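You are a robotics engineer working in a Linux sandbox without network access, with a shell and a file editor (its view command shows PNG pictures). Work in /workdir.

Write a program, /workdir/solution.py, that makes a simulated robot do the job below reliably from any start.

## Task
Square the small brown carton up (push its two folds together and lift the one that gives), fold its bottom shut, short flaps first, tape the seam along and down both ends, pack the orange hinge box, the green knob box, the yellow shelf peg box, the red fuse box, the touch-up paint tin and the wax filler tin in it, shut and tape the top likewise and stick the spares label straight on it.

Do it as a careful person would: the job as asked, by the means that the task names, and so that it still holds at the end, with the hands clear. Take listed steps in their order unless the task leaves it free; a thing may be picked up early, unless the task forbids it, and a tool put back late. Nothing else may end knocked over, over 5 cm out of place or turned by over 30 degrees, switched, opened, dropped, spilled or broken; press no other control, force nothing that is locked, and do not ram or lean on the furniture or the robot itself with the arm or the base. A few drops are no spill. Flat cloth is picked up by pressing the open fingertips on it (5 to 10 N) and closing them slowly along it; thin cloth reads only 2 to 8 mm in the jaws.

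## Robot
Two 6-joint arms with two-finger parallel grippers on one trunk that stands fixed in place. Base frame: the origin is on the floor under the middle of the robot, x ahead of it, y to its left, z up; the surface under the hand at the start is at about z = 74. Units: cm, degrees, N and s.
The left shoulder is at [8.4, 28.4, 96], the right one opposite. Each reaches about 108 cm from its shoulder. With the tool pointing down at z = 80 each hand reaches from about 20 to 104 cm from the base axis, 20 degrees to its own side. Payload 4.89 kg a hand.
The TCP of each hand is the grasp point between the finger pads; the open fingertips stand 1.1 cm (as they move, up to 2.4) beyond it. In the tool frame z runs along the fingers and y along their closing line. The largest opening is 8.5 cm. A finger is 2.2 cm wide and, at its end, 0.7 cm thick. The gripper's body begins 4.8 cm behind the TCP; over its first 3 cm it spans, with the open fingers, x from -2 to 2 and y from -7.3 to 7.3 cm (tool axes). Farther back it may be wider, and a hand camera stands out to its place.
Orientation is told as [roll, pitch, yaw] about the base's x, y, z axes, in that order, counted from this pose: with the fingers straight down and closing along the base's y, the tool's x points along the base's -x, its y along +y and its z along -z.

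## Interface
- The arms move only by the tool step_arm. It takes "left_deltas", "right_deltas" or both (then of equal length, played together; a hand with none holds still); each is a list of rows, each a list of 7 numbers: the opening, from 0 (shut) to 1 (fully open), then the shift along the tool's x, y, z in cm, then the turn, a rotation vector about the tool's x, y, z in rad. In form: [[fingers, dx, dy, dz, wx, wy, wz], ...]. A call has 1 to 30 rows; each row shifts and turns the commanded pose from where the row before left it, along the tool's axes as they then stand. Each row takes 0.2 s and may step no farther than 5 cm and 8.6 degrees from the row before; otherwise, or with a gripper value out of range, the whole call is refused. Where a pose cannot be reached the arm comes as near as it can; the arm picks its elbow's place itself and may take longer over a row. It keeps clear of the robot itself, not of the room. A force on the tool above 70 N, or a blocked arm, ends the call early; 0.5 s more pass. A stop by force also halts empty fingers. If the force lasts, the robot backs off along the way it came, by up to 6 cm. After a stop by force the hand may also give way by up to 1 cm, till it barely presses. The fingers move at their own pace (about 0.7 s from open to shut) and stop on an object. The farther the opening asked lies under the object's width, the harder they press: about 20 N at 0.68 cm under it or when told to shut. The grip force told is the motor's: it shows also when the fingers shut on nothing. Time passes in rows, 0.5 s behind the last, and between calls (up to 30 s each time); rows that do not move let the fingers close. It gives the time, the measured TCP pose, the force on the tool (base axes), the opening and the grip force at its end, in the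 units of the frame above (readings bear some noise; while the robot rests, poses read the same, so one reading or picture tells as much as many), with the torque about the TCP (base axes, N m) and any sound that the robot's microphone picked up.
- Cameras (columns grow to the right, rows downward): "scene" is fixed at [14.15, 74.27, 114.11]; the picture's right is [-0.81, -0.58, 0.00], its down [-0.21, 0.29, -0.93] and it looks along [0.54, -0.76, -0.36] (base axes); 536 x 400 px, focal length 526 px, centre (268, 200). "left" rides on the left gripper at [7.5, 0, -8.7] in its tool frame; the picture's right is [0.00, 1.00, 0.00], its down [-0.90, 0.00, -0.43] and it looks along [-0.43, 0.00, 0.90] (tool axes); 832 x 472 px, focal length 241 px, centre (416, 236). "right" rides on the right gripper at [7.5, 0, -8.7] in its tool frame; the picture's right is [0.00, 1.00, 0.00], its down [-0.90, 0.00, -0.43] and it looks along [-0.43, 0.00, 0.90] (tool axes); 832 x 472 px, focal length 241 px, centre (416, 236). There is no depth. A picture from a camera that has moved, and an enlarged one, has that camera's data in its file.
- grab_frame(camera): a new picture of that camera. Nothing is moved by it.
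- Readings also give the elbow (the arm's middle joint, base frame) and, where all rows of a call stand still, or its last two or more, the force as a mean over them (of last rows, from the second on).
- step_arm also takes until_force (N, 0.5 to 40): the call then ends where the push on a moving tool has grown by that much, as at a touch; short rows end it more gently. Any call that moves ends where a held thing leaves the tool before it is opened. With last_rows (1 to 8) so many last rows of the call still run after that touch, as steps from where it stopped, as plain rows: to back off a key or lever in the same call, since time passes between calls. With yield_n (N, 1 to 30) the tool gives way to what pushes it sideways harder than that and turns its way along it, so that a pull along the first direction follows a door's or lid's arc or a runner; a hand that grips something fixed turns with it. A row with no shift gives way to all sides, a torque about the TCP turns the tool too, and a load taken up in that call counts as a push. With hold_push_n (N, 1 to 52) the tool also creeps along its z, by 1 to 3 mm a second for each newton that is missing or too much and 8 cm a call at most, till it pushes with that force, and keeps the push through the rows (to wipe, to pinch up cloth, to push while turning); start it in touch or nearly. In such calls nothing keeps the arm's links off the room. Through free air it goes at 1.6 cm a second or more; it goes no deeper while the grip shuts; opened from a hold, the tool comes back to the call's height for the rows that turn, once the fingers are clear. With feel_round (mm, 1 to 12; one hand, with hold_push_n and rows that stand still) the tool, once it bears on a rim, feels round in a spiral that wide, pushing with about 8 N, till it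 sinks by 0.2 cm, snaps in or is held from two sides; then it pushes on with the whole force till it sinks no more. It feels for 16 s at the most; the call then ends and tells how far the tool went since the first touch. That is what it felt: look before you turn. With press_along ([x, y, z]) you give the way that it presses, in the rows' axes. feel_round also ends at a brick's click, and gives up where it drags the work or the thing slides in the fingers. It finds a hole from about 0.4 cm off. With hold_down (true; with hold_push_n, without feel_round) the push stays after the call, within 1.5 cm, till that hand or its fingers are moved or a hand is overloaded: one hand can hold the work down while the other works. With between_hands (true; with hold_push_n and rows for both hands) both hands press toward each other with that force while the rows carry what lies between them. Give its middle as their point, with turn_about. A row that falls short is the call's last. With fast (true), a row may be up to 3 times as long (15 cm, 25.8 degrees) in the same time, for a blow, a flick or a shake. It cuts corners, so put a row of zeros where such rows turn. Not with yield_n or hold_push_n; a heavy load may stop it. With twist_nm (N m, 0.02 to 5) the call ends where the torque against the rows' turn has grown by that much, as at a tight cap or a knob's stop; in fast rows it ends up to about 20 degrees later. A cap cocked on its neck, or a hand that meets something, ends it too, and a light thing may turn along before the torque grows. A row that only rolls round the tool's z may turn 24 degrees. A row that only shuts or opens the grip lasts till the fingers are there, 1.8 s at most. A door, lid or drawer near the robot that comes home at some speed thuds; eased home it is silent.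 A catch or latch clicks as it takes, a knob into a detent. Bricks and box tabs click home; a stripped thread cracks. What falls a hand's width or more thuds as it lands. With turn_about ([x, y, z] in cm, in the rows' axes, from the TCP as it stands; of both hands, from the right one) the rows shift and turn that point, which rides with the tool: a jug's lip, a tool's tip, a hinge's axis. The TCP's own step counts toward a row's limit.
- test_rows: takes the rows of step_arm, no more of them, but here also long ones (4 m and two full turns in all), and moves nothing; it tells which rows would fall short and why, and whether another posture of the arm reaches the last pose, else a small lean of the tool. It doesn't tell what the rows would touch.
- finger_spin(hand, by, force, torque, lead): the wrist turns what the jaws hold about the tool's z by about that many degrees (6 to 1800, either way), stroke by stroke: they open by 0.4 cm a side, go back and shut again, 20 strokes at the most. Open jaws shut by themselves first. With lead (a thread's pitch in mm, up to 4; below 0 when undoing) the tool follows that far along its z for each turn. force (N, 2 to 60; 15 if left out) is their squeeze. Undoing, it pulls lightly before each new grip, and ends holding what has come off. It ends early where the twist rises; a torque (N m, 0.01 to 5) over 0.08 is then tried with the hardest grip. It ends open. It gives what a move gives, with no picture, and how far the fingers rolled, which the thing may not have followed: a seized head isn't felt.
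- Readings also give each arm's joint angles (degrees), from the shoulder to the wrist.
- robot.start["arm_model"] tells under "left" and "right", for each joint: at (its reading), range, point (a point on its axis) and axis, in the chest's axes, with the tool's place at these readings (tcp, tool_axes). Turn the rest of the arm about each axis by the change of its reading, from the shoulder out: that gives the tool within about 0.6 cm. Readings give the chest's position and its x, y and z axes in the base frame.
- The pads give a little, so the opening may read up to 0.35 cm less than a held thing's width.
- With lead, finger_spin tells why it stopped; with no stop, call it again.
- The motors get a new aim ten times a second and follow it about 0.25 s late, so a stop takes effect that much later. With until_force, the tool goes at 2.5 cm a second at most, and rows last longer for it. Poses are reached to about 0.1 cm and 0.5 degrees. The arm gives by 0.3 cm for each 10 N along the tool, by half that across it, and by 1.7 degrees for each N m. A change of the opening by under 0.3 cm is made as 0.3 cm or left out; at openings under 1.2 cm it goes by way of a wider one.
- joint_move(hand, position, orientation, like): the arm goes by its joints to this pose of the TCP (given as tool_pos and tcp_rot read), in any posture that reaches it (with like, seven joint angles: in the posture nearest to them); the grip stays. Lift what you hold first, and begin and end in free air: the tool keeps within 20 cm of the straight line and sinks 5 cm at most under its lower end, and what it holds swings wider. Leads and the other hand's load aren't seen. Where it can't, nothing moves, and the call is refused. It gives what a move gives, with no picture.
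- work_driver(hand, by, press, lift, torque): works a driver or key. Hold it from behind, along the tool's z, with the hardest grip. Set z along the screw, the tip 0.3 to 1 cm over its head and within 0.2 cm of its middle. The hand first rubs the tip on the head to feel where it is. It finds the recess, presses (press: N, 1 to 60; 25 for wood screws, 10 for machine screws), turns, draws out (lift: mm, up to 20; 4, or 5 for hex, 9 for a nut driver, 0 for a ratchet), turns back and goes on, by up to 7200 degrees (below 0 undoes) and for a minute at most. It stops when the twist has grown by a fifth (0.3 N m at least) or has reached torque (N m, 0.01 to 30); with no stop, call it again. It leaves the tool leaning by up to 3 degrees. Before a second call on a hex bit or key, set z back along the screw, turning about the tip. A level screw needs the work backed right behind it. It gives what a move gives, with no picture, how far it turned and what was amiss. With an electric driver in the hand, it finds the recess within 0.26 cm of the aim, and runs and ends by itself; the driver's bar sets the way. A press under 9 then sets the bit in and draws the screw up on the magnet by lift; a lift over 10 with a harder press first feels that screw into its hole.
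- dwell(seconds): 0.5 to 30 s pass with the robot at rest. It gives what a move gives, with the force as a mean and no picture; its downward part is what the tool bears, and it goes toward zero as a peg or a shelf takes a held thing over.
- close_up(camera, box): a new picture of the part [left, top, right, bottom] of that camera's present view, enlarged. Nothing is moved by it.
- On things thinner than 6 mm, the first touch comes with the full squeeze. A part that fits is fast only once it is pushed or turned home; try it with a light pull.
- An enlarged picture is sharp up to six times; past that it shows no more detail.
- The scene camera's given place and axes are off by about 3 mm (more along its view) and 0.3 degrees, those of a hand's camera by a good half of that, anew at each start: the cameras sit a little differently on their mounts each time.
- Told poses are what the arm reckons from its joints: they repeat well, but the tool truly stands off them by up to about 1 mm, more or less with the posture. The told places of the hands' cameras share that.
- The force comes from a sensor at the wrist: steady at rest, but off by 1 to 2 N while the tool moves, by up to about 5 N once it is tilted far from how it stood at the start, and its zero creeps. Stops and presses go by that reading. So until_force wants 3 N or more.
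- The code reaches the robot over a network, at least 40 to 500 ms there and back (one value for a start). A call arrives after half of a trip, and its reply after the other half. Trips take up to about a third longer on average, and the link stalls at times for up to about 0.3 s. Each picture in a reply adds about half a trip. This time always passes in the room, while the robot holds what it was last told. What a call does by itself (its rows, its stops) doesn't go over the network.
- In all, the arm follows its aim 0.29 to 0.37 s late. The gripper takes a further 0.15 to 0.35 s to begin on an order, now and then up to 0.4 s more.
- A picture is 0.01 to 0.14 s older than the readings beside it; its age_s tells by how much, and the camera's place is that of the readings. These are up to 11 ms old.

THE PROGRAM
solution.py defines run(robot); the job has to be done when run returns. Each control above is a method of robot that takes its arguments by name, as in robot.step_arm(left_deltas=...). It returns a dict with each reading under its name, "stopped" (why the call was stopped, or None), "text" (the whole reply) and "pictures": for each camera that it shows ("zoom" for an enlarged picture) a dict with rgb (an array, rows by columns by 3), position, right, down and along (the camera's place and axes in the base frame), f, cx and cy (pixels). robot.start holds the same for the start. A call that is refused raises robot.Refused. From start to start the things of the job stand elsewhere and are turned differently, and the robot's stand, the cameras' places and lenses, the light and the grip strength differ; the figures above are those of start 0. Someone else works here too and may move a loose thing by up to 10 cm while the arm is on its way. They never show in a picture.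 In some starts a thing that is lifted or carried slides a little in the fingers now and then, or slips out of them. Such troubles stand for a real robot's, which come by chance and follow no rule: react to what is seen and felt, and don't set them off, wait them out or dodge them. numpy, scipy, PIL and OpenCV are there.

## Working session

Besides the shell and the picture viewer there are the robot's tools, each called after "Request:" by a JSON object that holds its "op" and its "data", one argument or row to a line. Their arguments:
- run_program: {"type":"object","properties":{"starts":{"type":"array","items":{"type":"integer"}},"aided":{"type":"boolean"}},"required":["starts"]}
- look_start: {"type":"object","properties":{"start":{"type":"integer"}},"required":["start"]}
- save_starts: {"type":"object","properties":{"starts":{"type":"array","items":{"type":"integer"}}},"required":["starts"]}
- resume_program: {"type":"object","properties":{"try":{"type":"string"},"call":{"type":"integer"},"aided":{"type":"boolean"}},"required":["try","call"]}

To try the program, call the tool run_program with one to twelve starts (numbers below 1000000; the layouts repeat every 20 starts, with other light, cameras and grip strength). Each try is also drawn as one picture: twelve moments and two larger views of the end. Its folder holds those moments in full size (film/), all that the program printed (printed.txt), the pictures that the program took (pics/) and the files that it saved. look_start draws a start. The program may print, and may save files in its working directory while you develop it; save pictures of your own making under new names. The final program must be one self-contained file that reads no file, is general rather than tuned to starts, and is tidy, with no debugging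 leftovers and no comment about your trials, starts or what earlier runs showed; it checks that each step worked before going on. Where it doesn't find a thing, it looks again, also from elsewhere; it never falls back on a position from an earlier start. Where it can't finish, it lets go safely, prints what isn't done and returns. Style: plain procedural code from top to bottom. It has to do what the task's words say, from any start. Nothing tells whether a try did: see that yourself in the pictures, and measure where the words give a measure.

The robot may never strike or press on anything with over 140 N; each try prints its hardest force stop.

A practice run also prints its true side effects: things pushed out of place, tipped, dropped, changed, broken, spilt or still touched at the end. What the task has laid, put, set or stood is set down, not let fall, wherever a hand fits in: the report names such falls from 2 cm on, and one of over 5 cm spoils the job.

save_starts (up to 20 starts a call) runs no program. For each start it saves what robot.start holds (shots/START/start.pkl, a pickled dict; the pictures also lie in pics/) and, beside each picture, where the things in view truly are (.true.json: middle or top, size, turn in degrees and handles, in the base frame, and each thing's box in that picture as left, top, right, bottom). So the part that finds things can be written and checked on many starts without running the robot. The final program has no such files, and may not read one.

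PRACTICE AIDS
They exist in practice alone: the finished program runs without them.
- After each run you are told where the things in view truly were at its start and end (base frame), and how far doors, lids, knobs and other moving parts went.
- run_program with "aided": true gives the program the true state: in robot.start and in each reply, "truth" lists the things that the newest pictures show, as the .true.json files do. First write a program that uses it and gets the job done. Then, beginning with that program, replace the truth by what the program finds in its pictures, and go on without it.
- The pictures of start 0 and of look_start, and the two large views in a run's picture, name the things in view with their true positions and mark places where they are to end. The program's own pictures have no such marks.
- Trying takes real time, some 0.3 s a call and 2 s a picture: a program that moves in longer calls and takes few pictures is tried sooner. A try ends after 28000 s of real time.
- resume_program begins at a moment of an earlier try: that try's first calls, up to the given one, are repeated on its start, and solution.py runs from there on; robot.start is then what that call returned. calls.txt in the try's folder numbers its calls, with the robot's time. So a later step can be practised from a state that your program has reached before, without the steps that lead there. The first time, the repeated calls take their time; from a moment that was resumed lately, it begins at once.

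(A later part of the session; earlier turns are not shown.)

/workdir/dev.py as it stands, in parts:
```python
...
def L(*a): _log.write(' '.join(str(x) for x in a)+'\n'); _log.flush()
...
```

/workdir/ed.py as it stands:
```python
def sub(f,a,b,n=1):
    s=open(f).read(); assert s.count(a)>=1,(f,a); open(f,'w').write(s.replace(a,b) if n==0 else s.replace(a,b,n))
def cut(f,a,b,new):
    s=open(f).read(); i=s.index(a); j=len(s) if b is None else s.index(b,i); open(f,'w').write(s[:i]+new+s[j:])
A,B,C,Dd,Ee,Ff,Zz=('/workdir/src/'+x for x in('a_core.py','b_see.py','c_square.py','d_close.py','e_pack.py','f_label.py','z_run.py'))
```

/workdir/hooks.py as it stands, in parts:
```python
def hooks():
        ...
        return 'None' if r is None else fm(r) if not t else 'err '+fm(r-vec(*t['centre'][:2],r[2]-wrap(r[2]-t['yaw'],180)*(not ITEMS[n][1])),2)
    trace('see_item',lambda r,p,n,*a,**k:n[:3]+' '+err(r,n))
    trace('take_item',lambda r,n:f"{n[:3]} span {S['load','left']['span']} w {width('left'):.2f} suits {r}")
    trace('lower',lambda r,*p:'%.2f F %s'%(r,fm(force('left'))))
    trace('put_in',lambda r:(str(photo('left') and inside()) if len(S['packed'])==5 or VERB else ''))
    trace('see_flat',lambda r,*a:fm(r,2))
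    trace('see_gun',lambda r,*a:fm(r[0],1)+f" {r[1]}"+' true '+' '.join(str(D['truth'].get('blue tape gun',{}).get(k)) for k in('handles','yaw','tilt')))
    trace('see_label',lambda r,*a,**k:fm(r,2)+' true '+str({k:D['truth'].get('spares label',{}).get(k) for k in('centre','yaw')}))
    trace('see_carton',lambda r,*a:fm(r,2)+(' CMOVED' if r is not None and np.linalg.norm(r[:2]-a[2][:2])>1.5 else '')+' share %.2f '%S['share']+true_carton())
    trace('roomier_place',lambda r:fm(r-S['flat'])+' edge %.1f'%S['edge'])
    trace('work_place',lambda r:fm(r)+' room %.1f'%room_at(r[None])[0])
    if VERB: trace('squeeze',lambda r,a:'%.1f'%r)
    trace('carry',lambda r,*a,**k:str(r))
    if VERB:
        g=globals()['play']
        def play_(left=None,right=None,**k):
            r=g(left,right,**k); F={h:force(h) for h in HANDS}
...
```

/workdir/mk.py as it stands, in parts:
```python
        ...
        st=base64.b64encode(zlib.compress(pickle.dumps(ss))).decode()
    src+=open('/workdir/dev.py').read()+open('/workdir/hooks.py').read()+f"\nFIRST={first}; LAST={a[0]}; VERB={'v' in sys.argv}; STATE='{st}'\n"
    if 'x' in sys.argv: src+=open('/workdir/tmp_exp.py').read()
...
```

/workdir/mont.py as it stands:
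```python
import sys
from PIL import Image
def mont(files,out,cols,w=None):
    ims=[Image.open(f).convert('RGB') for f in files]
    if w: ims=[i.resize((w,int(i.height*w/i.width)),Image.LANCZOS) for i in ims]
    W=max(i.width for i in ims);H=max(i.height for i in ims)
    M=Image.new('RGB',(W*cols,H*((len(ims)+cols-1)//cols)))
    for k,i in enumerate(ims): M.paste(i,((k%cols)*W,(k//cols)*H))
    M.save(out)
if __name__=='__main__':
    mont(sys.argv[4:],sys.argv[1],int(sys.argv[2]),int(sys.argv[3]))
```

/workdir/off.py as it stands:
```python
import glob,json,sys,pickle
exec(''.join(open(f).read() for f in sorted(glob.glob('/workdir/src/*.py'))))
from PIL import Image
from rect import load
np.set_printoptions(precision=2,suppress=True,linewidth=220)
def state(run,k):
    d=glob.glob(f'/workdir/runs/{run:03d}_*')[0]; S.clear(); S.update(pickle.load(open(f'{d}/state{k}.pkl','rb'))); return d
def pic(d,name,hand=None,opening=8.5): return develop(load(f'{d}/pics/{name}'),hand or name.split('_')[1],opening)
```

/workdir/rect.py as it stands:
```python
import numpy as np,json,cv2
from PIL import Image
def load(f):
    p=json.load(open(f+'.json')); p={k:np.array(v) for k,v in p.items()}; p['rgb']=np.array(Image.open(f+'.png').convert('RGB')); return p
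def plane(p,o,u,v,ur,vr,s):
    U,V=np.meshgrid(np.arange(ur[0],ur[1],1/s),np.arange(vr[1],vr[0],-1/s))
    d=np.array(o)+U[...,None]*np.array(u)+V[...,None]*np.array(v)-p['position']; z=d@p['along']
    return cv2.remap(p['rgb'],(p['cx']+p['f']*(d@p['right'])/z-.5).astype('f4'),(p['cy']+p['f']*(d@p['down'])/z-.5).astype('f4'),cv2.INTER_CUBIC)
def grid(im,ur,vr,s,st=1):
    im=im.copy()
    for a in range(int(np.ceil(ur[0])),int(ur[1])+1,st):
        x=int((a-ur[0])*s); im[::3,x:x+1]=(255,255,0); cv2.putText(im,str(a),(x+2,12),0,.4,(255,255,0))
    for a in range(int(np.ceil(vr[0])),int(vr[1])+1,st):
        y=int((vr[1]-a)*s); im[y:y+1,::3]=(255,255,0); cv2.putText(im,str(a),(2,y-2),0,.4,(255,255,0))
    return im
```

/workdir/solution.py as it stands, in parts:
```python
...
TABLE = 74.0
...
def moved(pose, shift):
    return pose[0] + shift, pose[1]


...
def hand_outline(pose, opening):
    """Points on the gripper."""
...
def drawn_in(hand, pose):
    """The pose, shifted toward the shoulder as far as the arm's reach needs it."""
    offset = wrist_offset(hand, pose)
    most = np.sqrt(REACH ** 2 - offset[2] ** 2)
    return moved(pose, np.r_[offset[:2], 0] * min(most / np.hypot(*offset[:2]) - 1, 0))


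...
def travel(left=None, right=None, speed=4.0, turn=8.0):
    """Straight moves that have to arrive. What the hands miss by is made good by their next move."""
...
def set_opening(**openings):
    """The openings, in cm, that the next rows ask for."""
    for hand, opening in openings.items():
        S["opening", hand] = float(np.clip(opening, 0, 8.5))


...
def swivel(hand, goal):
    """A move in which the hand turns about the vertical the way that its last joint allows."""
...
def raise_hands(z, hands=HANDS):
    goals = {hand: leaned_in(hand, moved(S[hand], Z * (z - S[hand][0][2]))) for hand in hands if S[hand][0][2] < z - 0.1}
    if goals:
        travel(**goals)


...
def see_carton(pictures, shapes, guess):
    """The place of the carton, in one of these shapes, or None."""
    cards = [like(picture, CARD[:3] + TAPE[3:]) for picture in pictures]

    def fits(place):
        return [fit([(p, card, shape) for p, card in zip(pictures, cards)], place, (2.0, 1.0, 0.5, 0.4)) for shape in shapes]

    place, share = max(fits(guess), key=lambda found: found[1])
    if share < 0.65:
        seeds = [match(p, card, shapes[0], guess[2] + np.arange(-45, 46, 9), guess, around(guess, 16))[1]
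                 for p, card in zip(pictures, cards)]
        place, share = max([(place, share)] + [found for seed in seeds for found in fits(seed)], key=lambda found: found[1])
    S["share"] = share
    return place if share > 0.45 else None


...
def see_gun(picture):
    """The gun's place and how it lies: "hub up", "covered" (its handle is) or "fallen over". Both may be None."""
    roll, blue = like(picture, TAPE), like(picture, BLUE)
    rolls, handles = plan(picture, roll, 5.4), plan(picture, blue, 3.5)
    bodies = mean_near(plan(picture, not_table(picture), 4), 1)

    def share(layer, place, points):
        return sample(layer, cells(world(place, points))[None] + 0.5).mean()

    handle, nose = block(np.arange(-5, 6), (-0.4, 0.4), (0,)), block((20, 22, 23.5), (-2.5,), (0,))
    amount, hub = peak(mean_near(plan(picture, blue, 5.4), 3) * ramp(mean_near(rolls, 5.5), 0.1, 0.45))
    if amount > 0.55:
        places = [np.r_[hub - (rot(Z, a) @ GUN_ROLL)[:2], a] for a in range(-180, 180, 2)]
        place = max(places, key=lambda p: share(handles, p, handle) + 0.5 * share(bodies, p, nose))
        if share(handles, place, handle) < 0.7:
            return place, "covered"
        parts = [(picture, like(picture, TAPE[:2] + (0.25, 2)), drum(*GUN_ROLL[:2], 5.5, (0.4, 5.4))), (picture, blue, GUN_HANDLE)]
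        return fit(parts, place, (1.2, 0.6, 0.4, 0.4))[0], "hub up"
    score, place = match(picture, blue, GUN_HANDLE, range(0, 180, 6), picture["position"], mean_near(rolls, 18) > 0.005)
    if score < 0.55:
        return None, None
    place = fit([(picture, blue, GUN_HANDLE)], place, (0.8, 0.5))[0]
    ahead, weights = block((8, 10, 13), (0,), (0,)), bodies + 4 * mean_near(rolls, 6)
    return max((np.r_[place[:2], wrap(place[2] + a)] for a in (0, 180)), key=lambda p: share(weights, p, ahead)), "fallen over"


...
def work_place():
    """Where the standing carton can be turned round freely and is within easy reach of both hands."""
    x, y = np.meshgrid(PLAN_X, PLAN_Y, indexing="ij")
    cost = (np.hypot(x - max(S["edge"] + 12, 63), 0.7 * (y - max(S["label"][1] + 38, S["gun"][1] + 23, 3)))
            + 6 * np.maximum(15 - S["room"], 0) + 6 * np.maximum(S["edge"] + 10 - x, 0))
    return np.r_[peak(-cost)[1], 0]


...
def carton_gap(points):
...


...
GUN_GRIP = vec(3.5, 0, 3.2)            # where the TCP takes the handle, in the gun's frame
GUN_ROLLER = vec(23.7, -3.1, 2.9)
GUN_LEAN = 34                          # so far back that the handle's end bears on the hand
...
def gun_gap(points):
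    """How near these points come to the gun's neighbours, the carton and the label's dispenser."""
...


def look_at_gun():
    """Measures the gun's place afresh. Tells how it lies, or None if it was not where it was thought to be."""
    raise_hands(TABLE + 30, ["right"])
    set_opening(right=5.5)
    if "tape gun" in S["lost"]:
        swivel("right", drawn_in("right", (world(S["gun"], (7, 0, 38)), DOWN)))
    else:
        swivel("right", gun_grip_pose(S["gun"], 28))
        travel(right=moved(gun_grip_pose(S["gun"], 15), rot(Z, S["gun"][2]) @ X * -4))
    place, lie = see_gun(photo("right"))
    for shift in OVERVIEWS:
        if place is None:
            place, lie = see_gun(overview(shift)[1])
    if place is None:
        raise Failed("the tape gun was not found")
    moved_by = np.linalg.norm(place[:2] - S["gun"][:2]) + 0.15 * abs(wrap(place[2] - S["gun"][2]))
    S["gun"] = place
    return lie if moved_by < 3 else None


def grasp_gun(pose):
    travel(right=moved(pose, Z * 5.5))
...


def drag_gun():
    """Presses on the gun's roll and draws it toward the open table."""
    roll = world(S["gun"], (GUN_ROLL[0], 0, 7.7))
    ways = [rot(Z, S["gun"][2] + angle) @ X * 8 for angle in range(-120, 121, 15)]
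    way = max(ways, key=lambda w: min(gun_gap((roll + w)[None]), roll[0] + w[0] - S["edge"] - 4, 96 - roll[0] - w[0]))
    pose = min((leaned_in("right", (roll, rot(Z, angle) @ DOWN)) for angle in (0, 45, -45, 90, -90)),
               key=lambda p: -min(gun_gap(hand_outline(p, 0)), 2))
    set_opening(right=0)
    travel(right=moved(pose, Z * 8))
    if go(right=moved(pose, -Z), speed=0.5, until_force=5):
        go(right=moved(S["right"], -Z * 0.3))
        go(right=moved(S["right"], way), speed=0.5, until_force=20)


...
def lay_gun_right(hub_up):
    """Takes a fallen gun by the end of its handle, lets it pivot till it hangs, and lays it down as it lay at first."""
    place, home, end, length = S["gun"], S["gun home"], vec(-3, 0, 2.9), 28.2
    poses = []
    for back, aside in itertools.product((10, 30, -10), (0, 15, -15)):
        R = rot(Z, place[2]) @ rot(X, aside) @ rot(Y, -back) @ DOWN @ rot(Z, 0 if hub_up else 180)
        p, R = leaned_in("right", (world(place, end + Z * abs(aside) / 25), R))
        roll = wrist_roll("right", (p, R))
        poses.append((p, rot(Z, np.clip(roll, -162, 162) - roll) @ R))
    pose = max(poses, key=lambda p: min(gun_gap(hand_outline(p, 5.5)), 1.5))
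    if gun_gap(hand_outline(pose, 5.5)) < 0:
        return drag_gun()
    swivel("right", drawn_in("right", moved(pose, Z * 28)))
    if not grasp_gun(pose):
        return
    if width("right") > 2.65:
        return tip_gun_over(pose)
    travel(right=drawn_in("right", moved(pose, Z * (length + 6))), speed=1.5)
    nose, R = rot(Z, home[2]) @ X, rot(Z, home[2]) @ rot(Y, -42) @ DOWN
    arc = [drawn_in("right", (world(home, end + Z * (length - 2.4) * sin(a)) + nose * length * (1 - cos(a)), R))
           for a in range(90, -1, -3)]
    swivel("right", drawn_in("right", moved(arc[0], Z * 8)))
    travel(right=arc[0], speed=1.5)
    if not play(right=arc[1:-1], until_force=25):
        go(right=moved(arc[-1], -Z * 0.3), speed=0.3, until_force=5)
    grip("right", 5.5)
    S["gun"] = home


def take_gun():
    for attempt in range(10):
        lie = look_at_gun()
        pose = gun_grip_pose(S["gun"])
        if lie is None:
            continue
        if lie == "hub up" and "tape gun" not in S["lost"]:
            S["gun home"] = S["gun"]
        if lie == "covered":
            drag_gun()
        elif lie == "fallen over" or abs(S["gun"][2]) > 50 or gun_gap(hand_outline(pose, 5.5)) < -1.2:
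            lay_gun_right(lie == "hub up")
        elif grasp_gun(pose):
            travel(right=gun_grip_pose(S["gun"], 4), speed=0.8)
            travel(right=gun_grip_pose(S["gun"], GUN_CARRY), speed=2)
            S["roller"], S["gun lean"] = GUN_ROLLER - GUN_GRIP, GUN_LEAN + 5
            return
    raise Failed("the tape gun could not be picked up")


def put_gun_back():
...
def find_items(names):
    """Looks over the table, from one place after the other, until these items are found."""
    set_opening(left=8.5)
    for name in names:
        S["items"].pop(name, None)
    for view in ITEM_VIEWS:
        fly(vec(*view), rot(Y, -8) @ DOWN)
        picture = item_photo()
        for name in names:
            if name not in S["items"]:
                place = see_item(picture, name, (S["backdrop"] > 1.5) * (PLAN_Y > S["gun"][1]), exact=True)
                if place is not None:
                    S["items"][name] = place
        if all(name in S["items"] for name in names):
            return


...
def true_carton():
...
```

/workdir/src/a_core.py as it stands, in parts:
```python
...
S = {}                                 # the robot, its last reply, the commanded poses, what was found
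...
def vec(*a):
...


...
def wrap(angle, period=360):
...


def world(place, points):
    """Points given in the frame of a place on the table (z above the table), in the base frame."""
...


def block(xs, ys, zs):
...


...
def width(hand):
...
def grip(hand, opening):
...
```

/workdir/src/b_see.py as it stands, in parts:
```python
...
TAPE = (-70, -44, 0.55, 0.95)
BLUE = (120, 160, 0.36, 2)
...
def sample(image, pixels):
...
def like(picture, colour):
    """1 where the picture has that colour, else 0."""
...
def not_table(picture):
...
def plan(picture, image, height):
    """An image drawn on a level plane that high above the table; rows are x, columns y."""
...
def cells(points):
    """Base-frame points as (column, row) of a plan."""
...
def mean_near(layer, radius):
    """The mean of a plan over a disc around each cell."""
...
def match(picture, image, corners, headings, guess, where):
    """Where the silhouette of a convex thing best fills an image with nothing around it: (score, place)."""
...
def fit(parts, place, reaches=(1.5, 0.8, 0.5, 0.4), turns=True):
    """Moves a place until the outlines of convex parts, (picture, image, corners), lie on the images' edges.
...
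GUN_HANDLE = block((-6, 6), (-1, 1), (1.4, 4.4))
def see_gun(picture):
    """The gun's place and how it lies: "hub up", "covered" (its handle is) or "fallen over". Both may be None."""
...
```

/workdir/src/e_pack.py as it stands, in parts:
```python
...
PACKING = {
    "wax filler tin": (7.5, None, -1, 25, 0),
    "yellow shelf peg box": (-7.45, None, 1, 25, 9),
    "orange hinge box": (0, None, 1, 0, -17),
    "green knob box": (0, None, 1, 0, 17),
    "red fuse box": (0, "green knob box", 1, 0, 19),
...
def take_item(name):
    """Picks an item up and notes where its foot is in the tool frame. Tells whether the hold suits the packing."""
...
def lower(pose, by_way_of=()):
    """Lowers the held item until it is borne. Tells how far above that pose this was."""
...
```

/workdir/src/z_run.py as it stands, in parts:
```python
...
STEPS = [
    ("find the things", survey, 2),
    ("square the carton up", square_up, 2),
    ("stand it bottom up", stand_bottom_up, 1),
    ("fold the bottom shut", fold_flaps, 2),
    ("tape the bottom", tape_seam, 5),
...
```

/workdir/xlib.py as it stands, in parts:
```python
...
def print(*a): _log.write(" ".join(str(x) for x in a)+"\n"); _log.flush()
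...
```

```bash
cd /workdir && cat > t4.py <<'E'
from off import *
import os,re
def probe(picture):
    roll, blue = like(picture, TAPE), like(picture, BLUE)
    rolls = plan(picture, roll, 5.4)
    bodies = mean_near(plan(picture, not_table(picture), 4), 1)
    def share(layer, place, points): return sample(layer, cells(world(place, points))[None] + 0.5).mean()
    score, place = match(picture, blue, GUN_HANDLE, range(0, 180, 6), picture["position"], mean_near(rolls, 18) > 0.005)
    place,sh = fit([(picture, blue, GUN_HANDLE)], place, (0.8, 0.5))
    ahead, weights = block((8, 10, 13), (0,), (0,)), bodies + 4 * mean_near(rolls, 6)
    p=max((np.r_[place[:2], wrap(place[2] + a)] for a in (0, 180)), key=lambda p: share(weights, p, ahead))
    return score,sh,share(bodies,p,ahead),share(mean_near(rolls,7),p,block((13,),(0,),(0,))),share(mean_near(plan(picture,blue,3),.3),p,block(np.arange(-5,6),(0,),(0,))),p
for d in sorted(glob.glob('runs/055_start*'))+['runs/053_start10','runs/053_start6','runs/053_start9']:
    S.clear(); S.update(pickle.load(open(f'{d}/state4.pkl','rb')))
    tr=[np.array(eval(m)[0]) for m in re.findall(r'see_gun.*true (\[\[.*?\]\])',open(d+'/log.txt').read())]
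    last=None
    for f in sorted(glob.glob(d+'/pics/*_right.png')):
        n=os.path.basename(f)[:-4]
        if int(n[:3])<95: continue
        p=pic(d,n,opening=5.5)
        if p['position'][2]<108: continue
        pl,lie=see_gun(p)
        if lie=='fallen over':
            r=probe(p); ok=min(np.linalg.norm(t[:2]-pl[:2])+max(0,t[2]-84) for t in tr)<3.5
            key=tuple((pl/4).round())
            if key!=last: print(d[5:],n[:3],'OK ' if ok else 'BAD','sc %.2f sh %.2f body %.2f roll %.3f blue %.2f'%r[:5],pl.round())
            last=key
E
timeout 550 python3 t4.py 2>&1 | awk '!s[$1 $3 substr($0,index($0,"["),8)]++' | head -70
```

```text
055_start21 153 BAD sc 0.59 sh 0.38 body 1.00 roll 0.388 blue 1.00 [ 87.  16. 162.]
055_start21 155 BAD sc 0.60 sh 0.34 body 0.98 roll 0.317 blue 1.00 [ 80.  -9. 165.]
055_start21 157 BAD sc 0.60 sh 0.41 body 1.00 roll 0.604 blue 1.00 [64. 11. 57.]
055_start21 160 BAD sc 0.70 sh 0.35 body 0.97 roll 0.234 blue 1.00 [ 83. -22.  93.]
055_start21 168 BAD sc 0.61 sh 0.35 body 1.00 roll 0.359 blue 1.00 [ 80. -10. 168.]
055_start21 170 BAD sc 0.59 sh 0.41 body 1.00 roll 0.547 blue 1.00 [64. 12. 55.]
055_start21 188 BAD sc 0.67 sh 0.11 body 0.11 roll -0.000 blue 1.00 [ 93.  24. -91.]
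055_start22 114 BAD sc 0.58 sh 0.44 body 0.94 roll 0.095 blue 1.00 [ 60.  27. -83.]
055_start24 150 OK  sc 0.70 sh 0.87 body 1.00 roll 0.043 blue 0.89 [ 48. -29.  28.]
055_start24 257 OK  sc 0.70 sh 0.55 body 1.00 roll 0.284 blue 1.00 [ 64. -55.  81.]
055_start24 275 OK  sc 0.69 sh 0.57 body 1.00 roll 0.280 blue 1.00 [ 63. -55.  78.]
055_start24 292 OK  sc 0.68 sh 0.56 body 1.00 roll 0.260 blue 1.00 [ 62. -55.  74.]
055_start24 468 OK  sc 0.90 sh 0.88 body 0.99 roll 0.162 blue 1.00 [ 68. -52.  96.]
055_start26 157 OK  sc 0.77 sh 0.85 body 0.99 roll 0.197 blue 0.91 [ 66. -33.  63.]
055_start27 140 BAD sc 0.83 sh 0.84 body 0.97 roll 0.041 blue 0.99 [ 70. -10. -24.]
055_start27 153 OK  sc 0.73 sh 0.86 body 1.00 roll 0.056 blue 0.72 [ 68. -17. -25.]
055_start27 263 OK  sc 0.62 sh 0.57 body 0.04 roll 0.006 blue 0.81 [ 64. -16. -35.]
055_start29 241 OK  sc 0.72 sh 0.69 body 1.00 roll 0.075 blue 0.85 [ 64. -46. 136.]
055_start29 243 OK  sc 0.76 sh 0.76 body 1.00 roll 0.048 blue 0.91 [ 65. -47. 134.]
055_start29 306 OK  sc 0.63 sh 0.19 body 1.00 roll 0.325 blue 0.97 [ 63. -50.  92.]
055_start29 308 OK  sc 0.67 sh 0.56 body 1.00 roll 0.296 blue 1.00 [ 64. -50.  87.]
055_start33 121 BAD sc 0.59 sh 0.48 body 0.96 roll 0.031 blue 0.97 [ 66.  32. -35.]
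055_start33 123 BAD sc 0.59 sh 0.06 body 0.85 roll 0.021 blue 1.00 [  83.   36. -164.]
055_start36 100 OK  sc 0.71 sh 0.76 body 0.78 roll 0.151 blue 1.00 [ 67. -13.  -0.]
053_start10 194 OK  sc 0.82 sh 0.82 body 1.00 roll 0.057 blue 0.97 [ 54. -31.  23.]
053_start10 197 OK  sc 0.72 sh 0.83 body 1.00 roll 0.065 blue 0.75 [ 55. -30.  24.]
053_start10 213 OK  sc 0.81 sh 0.82 body 1.00 roll 0.066 blue 0.98 [ 53. -30.  22.]
```

```bash
cd /workdir && cat > /tmp/p1.py <<'E'
from ed import *
sub(B,'''    S["share"] = share
''','')
sub('/workdir/hooks.py',"""+' share %.2f '%S['share']+true_carton()""","""+' '+true_carton()""")
sub(B,'''    if score < 0.55:
        return None, None
    place = fit([(picture, blue, GUN_HANDLE)], place, (0.8, 0.5))[0]
''','''    place, outline = fit([(picture, blue, GUN_HANDLE)], place, (0.8, 0.5))
    if score < 0.55 or outline < 0.5:
        return None, None
''')
sub(C,'''    """Where the standing carton can be turned round freely and is within easy reach of both hands."""''',
'''    """Where the standing carton can be turned round freely, well in from the edge and within reach of both hands."""''')
sub(C,'x - max(S["edge"] + 12, 63)','x - min(S["edge"] + 20, 74)')
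sub(Dd,'''    if gun_gap(hand_outline(pose, 5.5)) < 0:
        return drag_gun()
    swivel("right", drawn_in("right", moved(pose, Z * 28)))
    if not grasp_gun(pose):
        return
''','''    if gun_gap(hand_outline(pose, 5.5)) < 0:
        return drag_gun()
    swivel("right", drawn_in("right", moved(pose, Z * 28)))
    if not grasp_gun(pose):
        return drag_gun()
''')
sub(Dd,'''            S["roller"], S["gun lean"] = GUN_ROLLER - GUN_GRIP, GUN_LEAN + 5
            return
''','''            S["roller"], S["gun lean"] = GUN_ROLLER - GUN_GRIP, GUN_LEAN + 5
            return
        elif "tape gun" in S["lost"]:
            drag_gun()
''')
sub(Dd,'''    set_opening(right=0)
    travel(right=moved(pose, Z * 8))
''','''    raise_hands(TABLE + 24, ["right"])
    set_opening(right=0)
    swivel("right", drawn_in("right", moved(pose, Z * 16)))
    travel(right=moved(pose, Z * 8))
''')
sub(Ee,'''        if name not in S["items"]:
            find_items([name])
            if name not in S["items"]:
                break
''','''        just_found = name not in S["items"]
        if just_found:
            find_items([name])
            if name not in S["items"]:
                break
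''')
sub(Ee,'''        if place is None:
            del S["items"][name]
            continue
        S["items"][name] = place
''','''        if place is None and just_found and carton_gap(world(guess, [(0, 0, 0)])) < 12:
            place = guess                  # the carton hides it from here
        if place is None:
            del S["items"][name]
            continue
        S["items"][name] = place
''')
E
python3 /tmp/p1.py 2>&1 || PYTHONPATH=/workdir python3 /tmp/p1.py; python3 mk.py final; awk 'length>125' solution.py | wc -l; python3 -m pyflakes solution.py 2>&1 | head
```

```text
11
python3.13: No module named pyflakes
```

```bash
cd /workdir && grep -n 'just_found\|outline < 0.5\|+ 20, 74' solution.py; grep -c 'drag_gun()' solution.py
```

```text
542:    if score < 0.55 or outline < 0.5:
618:    cost = (np.hypot(x - min(S["edge"] + 20, 74), 0.7 * (y - max(S["label"][1] + 38, S["gun"][1] + 23, 3)))
1338:        just_found = name not in S["items"]
1339:        if just_found:
1350:        if place is None and just_found and carton_gap(world(guess, [(0, 0, 0)])) < 12:
5
```

Request:
{"op": "run_program", "data": {
  "starts": [62,64,67]
}}

```text
start 62: the program ran to its end; ended at 1139 s after 638 calls; force stops 0; side effects: spares fuses broken; picture: runs/056_start62/film.png
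truly, at the start (base frame, cm): small brown carton middle [71.9, 1.8, 74.2], turned -70.0 degrees; orange hinge box middle [89.6, 24.6, 75.8], turned -151.0 degrees; small brown carton inside top [67.7, 0.2, 81.6], turned -70.0 degrees; green knob box middle [75.4, 38.3, 75.8], turned 37.0 degrees; yellow shelf peg box middle [94.3, 7.1, 75.3], turned -16.0 degrees; red fuse box middle [76.7, 23.9, 75.4], turned 104.0 degrees; touch-up paint tin middle [86.2, 34.7, 76.0], turned 106.0 degrees; wax filler tin middle [98.0, 40.1, 75.2], turned -157.0 degrees; spares label middle [83.0, -45.9, 81.5], turned -104.0 degrees; small brown carton back bottom flap middle [68.7, -14.8, 75.1], turned to 0.0 degrees (shut 90.0, open 0.0); small brown carton front bottom flap middle [63.7, -1.3, 74.2], turned to 0.0 degrees (shut 90.0, open 0.0); small brown carton left bottom flap middle [62.9, 1.9, 74.8], turned to 0.0 degrees (shut 90.0, open 0.0); small brown carton right bottom flap middle [70.2, -17.8, 74.4], turned to -0.0 degrees (shut 90.0, open 0.0); small brown carton back wall middle [76.9, -11.8, 75.1], turned to 178.0 degrees (shut 90.0, open 0.0); small brown carton left wall middle [70.8, 4.8, 74.8], turned to 2.0 degrees (shut 90.0, open 0.0); blue tape gun middle [78.7, -28.9, 76.9], turned 5.0 degrees
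truly, at the end (base frame, cm): small brown carton middle [81.3, 2.8, 79.2], turned -90.0 degrees; spares label middle [70.5, 2.4, 84.5], turned 1.0 degrees; small brown carton left top flap middle [73.8, 9.8, 83.9], turned to 89.9 degrees (shut 90.0, open 0.0); small brown carton right top flap middle [73.9, -4.1, 83.9], turned to 89.9 degrees (shut 90.0, open 0.0); small brown carton back top flap middle [70.1, 2.9, 84.3], turned to 90.3 degrees (shut 90.0, open 0.0); small brown carton front top flap middle [77.6, 2.8, 84.3], turned to 90.2 degrees (shut 90.0, open 0.0); small brown carton left wall middle [73.8, 13.5, 79.2], turned to 90.7 degrees (shut 90.0, open 0.0); small brown carton right wall middle [73.9, -7.8, 79.2], turned to 90.7 degrees (shut 90.0, open 0.0); small brown carton back wall middle [66.4, 2.9, 79.2], turned to 89.3 degrees (shut 90.0, open 0.0); blue tape gun middle [79.5, -29.4, 76.9], turned 3.0 degrees
truly, parts that move: small brown carton back bottom flap turns from 90 (shut) to 0 (open) degrees: 0 at the start, 0 to 90.3 on the way, 90 at the end; small brown carton front bottom flap turns from 90 (shut) to 0 (open) degrees: 0 at the start, 0 to 90.3 on the way, 90 at the end; small brown carton left bottom flap turns from 90 (shut) to 0 (open) degrees: 0 at the start, 0 to 158.3 on the way, 89.7 at the end; small brown carton right bottom flap turns from 90 (shut) to 0 (open) degrees: -0 at the start, -0 to 166.9 on the way, 89.7 at the end; small brown carton back wall turns from 90 (shut) to 0 (open) degrees: 178 at the start, 45 to 178 on the way, 89.3 at the end; small brown carton left wall turns from 90 (shut) to 0 (open) degrees: 2 at the start, 2 to 135 on the way, 90.7 at the end; small brown carton left top flap turns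 from 90 (shut) to 0 (open) degrees: 0 at the start, 0 to 153.2 on the way, 89.9 at the end; small brown carton back top flap turns from 90 (shut) to 0 (open) degrees: 0 at the start, -0.3 to 90.3 on the way, 90.3 at the end
The carton is packed, taped and labelled.

start 64: the program ran to its end; ended at 1511 s after 845 calls; force stops 0; side effects: spares fuses broken; picture: runs/056_start64/film.png
truly, at the start (base frame, cm): small brown carton middle [63.0, 13.5, 74.2], turned -88.0 degrees; orange hinge box middle [63.0, 45.0, 75.8], turned 64.0 degrees; small brown carton inside top [58.5, 13.3, 81.6], turned -88.0 degrees; green knob box middle [73.2, 47.7, 75.8], turned -26.0 degrees; yellow shelf peg box middle [61.6, 30.5, 75.3], turned -155.0 degrees; red fuse box middle [89.6, 20.6, 75.4], turned 51.0 degrees; touch-up paint tin middle [90.5, 36.1, 76.0], turned 128.0 degrees; wax filler tin middle [87.8, 44.3, 75.2], turned -165.0 degrees; spares label middle [74.2, -39.5, 81.5], turned -90.0 degrees; small brown carton right bottom flap middle [55.3, -4.6, 74.4], turned to -0.0 degrees (shut 90.0, open 0.0); small brown carton back wall middle [63.5, -1.0, 75.1], turned to 178.0 degrees (shut 90.0, open 0.0); small brown carton back bottom flap middle [54.8, -1.3, 75.1], turned to 0.0 degrees (shut 90.0, open 0.0); blue tape gun middle [71.3, -25.1, 76.9], turned 2.0 degrees; small brown carton back top flap middle [72.3, -0.7, 75.1], turned to 0.0 degrees (shut 90.0, open 0.0); small brown carton front bottom flap middle [54.2, 13.1, 74.2], turned to 0.0 degrees (shut 90.0, open 0.0); label dispenser middle [75.7, -39.5, 77.7], turned -90.0 degrees
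truly, at the end (base frame, cm): small brown carton middle [62.5, 3.0, 79.2], turned 91.0 degrees; orange hinge box middle [66.4, 2.8, 76.5], turned -89.0 degrees; small brown carton inside top [69.9, 3.1, 74.8], turned 91.0 degrees; green knob box middle [73.4, 3.0, 76.5], turned -89.0 degrees; red fuse box middle [91.6, 8.9, 75.2], turned 54.0 degrees; touch-up paint tin middle [90.5, 36.1, 76.0], turned 128.0 degrees; wax filler tin middle [69.8, 10.6, 75.9], turned -75.0 degrees; spares label middle [74.2, -39.5, 81.5], turned -90.0 degrees; small brown carton back top flap middle [77.3, 2.9, 88.0], turned to 0.9 degrees (shut 90.0, open 0.0); small brown carton right top flap middle [69.7, 13.7, 87.6], turned to -0.0 degrees (shut 90.0, open 0.0); carton leaflet middle [103.9, 3.0, 87.3], turned -90.0 degrees; small brown carton left top flap middle [70.0, -7.7, 87.6], turned to 0.0 degrees (shut 90.0, open 0.0); small brown carton back wall middle [77.3, 2.9, 79.2], turned to 88.7 degrees (shut 90.0, open 0.0); small brown carton front top flap middle [62.5, 3.0, 88.0], turned to 0.9 degrees (shut 90.0, open 0.0); small brown carton right wall middle [69.8, 13.7, 79.2], turned to 91.3 degrees (shut 90.0, open 0.0); small brown carton back bottom flap middle [73.6, 2.8, 74.2], turned to 90.3 degrees (shut 90.0, open 0.0)
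truly, parts that move: small brown carton right bottom flap turns from 90 (shut) to 0 (open) degrees: -0 at the start, -0 to 161.2 on the way, 89.9 at the end; small brown carton back wall turns from 90 (shut) to 0 (open) degrees: 178 at the start, 45 to 178 on the way, 88.7 at the end; small brown carton back bottom flap turns from 90 (shut) to 0 (open) degrees: 0 at the start, 0 to 90.3 on the way, 90.3 at the end; small brown carton back top flap turns from 90 (shut) to 0 (open) degrees: 0 at the start, 0 to 2.1 on the way, 0.9 at the end; small brown carton front bottom flap turns from 90 (shut) to 0 (open) degrees: 0 at the start, 0 to 90.3 on the way, 90.2 at the end; small brown carton left wall turns from 90 (shut) to 0 (open) degrees: 2 at the start, 2 to 135 on the way, 91.3 at the end; small brown carton left bottom flap turns from 90 (shut) to 0 (open) degrees: 0 at the start, 0 to 163.6 on the way, 89.9 at the end; small brown carton left top flap turns from 90 (shut) to 0 (open) degrees: 0 at the start, 0 to 0 on the way, 0 at the end
Trouble at the step 'pack it': the red fuse box could not be picked up.
Trouble at the step 'pack it': the red fuse box could not be picked up.
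Trouble at the step 'pack it': the red fuse box could not be picked up.
Trouble at the step 'pack it': the red fuse box could not be picked up.
Trouble at the step 'pack it': the red fuse box could not be picked up.
Trouble at the step 'pack it': the red fuse box could not be picked up.
Trouble at the step 'pack it': the red fuse box could not be picked up.
Trouble at the step 'pack it': the red fuse box could not be picked up.
Trouble at the step 'pack it': the red fuse box could not be picked up.
Trouble at the step 'pack it': the red fuse box slipped out of the fingers.
Not done: pack it; fold the top shut; tape the top; stick the label on.

start 67: the program ran to its end; ended at 1246 s after 672 calls; force stops 0; side effects: none; picture: runs/056_start67/film.png
truly, at the start (base frame, cm): small brown carton middle [61.6, 15.7, 74.2], turned -87.0 degrees; orange hinge box middle [52.3, 42.0, 75.8], turned -4.0 degrees; small brown carton inside top [57.2, 15.5, 81.6], turned -87.0 degrees; green knob box middle [73.0, 43.8, 75.8], turned 26.0 degrees; yellow shelf peg box middle [82.8, -3.8, 75.3], turned -104.0 degrees; red fuse box middle [68.1, 34.7, 75.4], turned -1.0 degrees; touch-up paint tin middle [84.5, 9.7, 76.0], turned -86.0 degrees; wax filler tin middle [86.3, 36.2, 75.2], turned -140.0 degrees; spares label middle [66.3, -49.1, 81.5], turned -101.0 degrees; small brown carton back bottom flap middle [53.5, 0.8, 75.1], turned to 0.0 degrees (shut 90.0, open 0.0); small brown carton right bottom flap middle [54.1, -2.4, 74.4], turned to -0.0 degrees (shut 90.0, open 0.0); small brown carton back wall middle [62.3, 1.2, 75.1], turned to 178.0 degrees (shut 90.0, open 0.0); small brown carton back top flap middle [71.0, 1.6, 75.1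], turned to 0.0 degrees (shut 90.0, open 0.0); small brown carton front bottom flap middle [52.9, 15.3, 74.2], turned to 0.0 degrees (shut 90.0, open 0.0); small brown carton left bottom flap middle [53.1, 18.6, 74.8], turned to 0.0 degrees (shut 90.0, open 0.0); small brown carton left wall middle [61.5, 19.0, 74.8], turned to 2.0 degrees (shut 90.0, open 0.0)
truly, at the end (base frame, cm): small brown carton middle [72.1, 2.8, 79.2], turned -89.0 degrees; spares label middle [61.4, 2.4, 84.5], turned 1.0 degrees; small brown carton left top flap middle [64.5, 9.9, 83.9], turned to 89.9 degrees (shut 90.0, open 0.0); small brown carton right top flap middle [64.8, -4.1, 83.9], turned to 89.9 degrees (shut 90.0, open 0.0); small brown carton front top flap middle [68.4, 2.8, 84.3], turned to 90.2 degrees (shut 90.0, open 0.0); small brown carton back top flap middle [60.9, 3.0, 84.3], turned to 90.3 degrees (shut 90.0, open 0.0); small brown carton left wall middle [64.6, 13.6, 79.2], turned to 91.0 degrees (shut 90.0, open 0.0); small brown carton right wall middle [64.8, -7.8, 79.2], turned to 91.0 degrees (shut 90.0, open 0.0); small brown carton back wall middle [57.3, 3.0, 79.2], turned to 89.0 degrees (shut 90.0, open 0.0); small brown carton back bottom flap middle [60.9, 3.0, 74.2], turned to 90.0 degrees (shut 90.0, open 0.0); blue tape gun middle [73.2, -33.9, 76.9], turned -7.0 degrees
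truly, parts that move: small brown carton back bottom flap turns from 90 (shut) to 0 (open) degrees: 0 at the start, 0 to 90.4 on the way, 90 at the end; small brown carton right bottom flap turns from 90 (shut) to 0 (open) degrees: -0 at the start, -0 to 161.7 on the way, 89.7 at the end; small brown carton back wall turns from 90 (shut) to 0 (open) degrees: 178 at the start, 45 to 178 on the way, 89 at the end; small brown carton back top flap turns from 90 (shut) to 0 (open) degrees: 0 at the start, 0 to 90.3 on the way, 90.3 at the end; small brown carton front bottom flap turns from 90 (shut) to 0 (open) degrees: 0 at the start, 0 to 90.4 on the way, 90 at the end; small brown carton left bottom flap turns from 90 (shut) to 0 (open) degrees: 0 at the start, 0 to 163.7 on the way, 89.7 at the end; small brown carton left wall turns from 90 (shut) to 0 (open) degrees: 2 at the start, 2 to 135 on the way, 91 at the end; small brown carton left top flap turns from 90 (shut) to 0 (open) degrees: 0 at the start, 0 to 153 on the way, 89.9 at the end
The carton is packed, taped and labelled.
```

```bash
cd /workdir; ls runs/056_start62 runs/056_start62/film; grep -rl "broken" runs/*/printed.txt runs/*/log.txt 2>/dev/null | head; ls runs/056_start62/pics | awk -F_ '$1>300 && $1<470' | grep png | tr '\n' ' '; grep -h "red" runs/05[23]_start*/log.txt | grep take_item | head -40 | awk '{print $3,$5,$7,$9}' | tr '\n' ';'
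```

```text
runs/056_start62:
calls.txt
film
film.png
pics
printed.txt
solution.py

runs/056_start62/film:
00_0s.png
01_44s.png
02_84s.png
03_125s.png
04_180s.png
05_255s.png
06_393s.png
07_545s.png
08_720s.png
09_841s.png
10_982s.png
11_1139s.png
307_left.png 315_left.png 319_left.png 328_left.png 332_left.png 338_right.png 349_left.png 355_right.png 366_left.png 372_right.png 383_left.png 389_right.png 400_left.png 406_right.png 416_left.png 417_right.png 429_left.png 430_right.png 444_left.png 445_right.png 448_right.png 455_left.png 458_zoom.png 461_zoom.png red 5.0 4.98 False;red 3.0 2.93 True;red 3.0 3.01 False;red 3.0 2.94 False;red 3.0 2.91 True;red 3.0 2.96 True;red 3.0 2.85 True;red 5.0 4.80 False;red 3.0 2.80 True;red 5.0 4.73 False;red 3.0 2.75 True;red 3.0 2.83 True;red 5.0 4.95 False;red 3.0 2.91 True;red 3.0 2.95 True;red 3.0 2.92 True;red 3.0 2.96 True;red 3.0 2.75 False;red 3.0 2.75 True;red 3.0 2.92 True;red 3.0 2.69 True;red 3.0 2.92 True;red 5.0 4.98 False;red 3.0 2.93 True;red 3.0 2.77 True;red 3.0 2.95 True;red 3.0 2.91 True;
```

View /workdir/runs/056_start64/film.png

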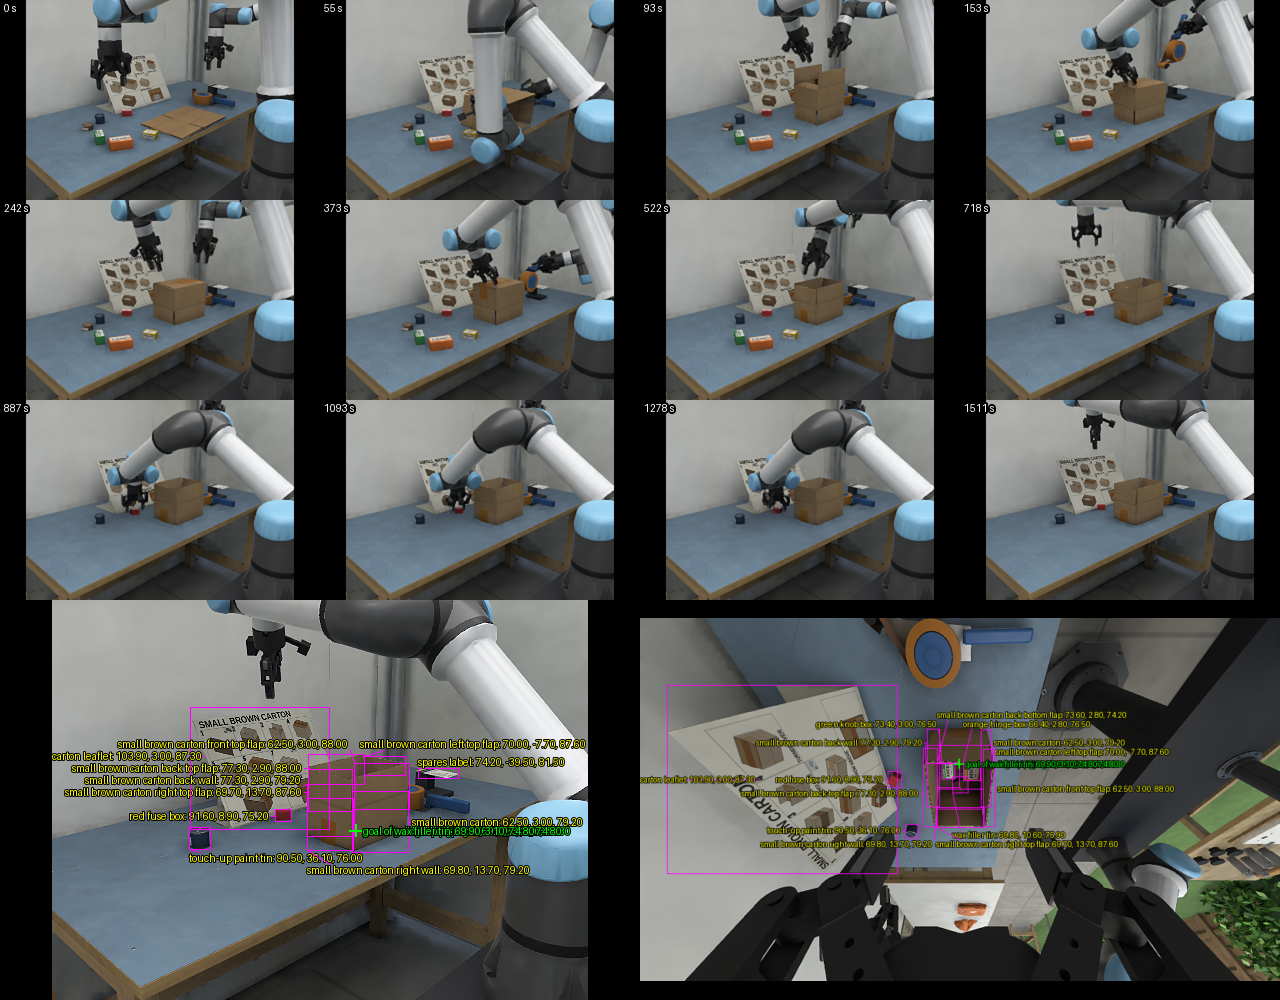

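```bash
cd /workdir && cp tmp_exp.py exp_drop.py && cat > tmp_exp.py <<'E'

def exp():
    S["carton"]=vec(70,-70,0); S["middle"]=5.4
    find_items(list(PACKING))
    g0=grasp
    def staged(hand,name,least,most):
        span=least+0.5; out=[]
        for o in (span+0.3,span-0.1,span-0.45,span-0.8,0):
            grip(hand,o); r=S['reply']; out.append('%.2f:w%.2f/F%.0f'%(o,width(hand),r['left_gripper_force']))
        S['reply']=S['robot'].dwell(seconds=2); out.append('dw w%.2f/F%.0f'%(width(hand),S['reply']['left_gripper_force']))
        L('GRIP',name[:6],*out)
        S["load", hand] = dict(name=name, least=0.5); return True
    globals()['grasp']=staged
    for name in ("red fuse box","yellow shelf peg box","green knob box","wax filler tin"):
        take_item(name)
        lower(moved(S['left'],-Z*6)); grip('left',8)
STEPS[1]=('exp',exp,1)
E
python3 mk.py 1 x; python3 mont.py v/a.png 3 500 $(ls runs/056_start64/pics/*_left.png | sed -n '30,35p')
```

```text
(no output)
```

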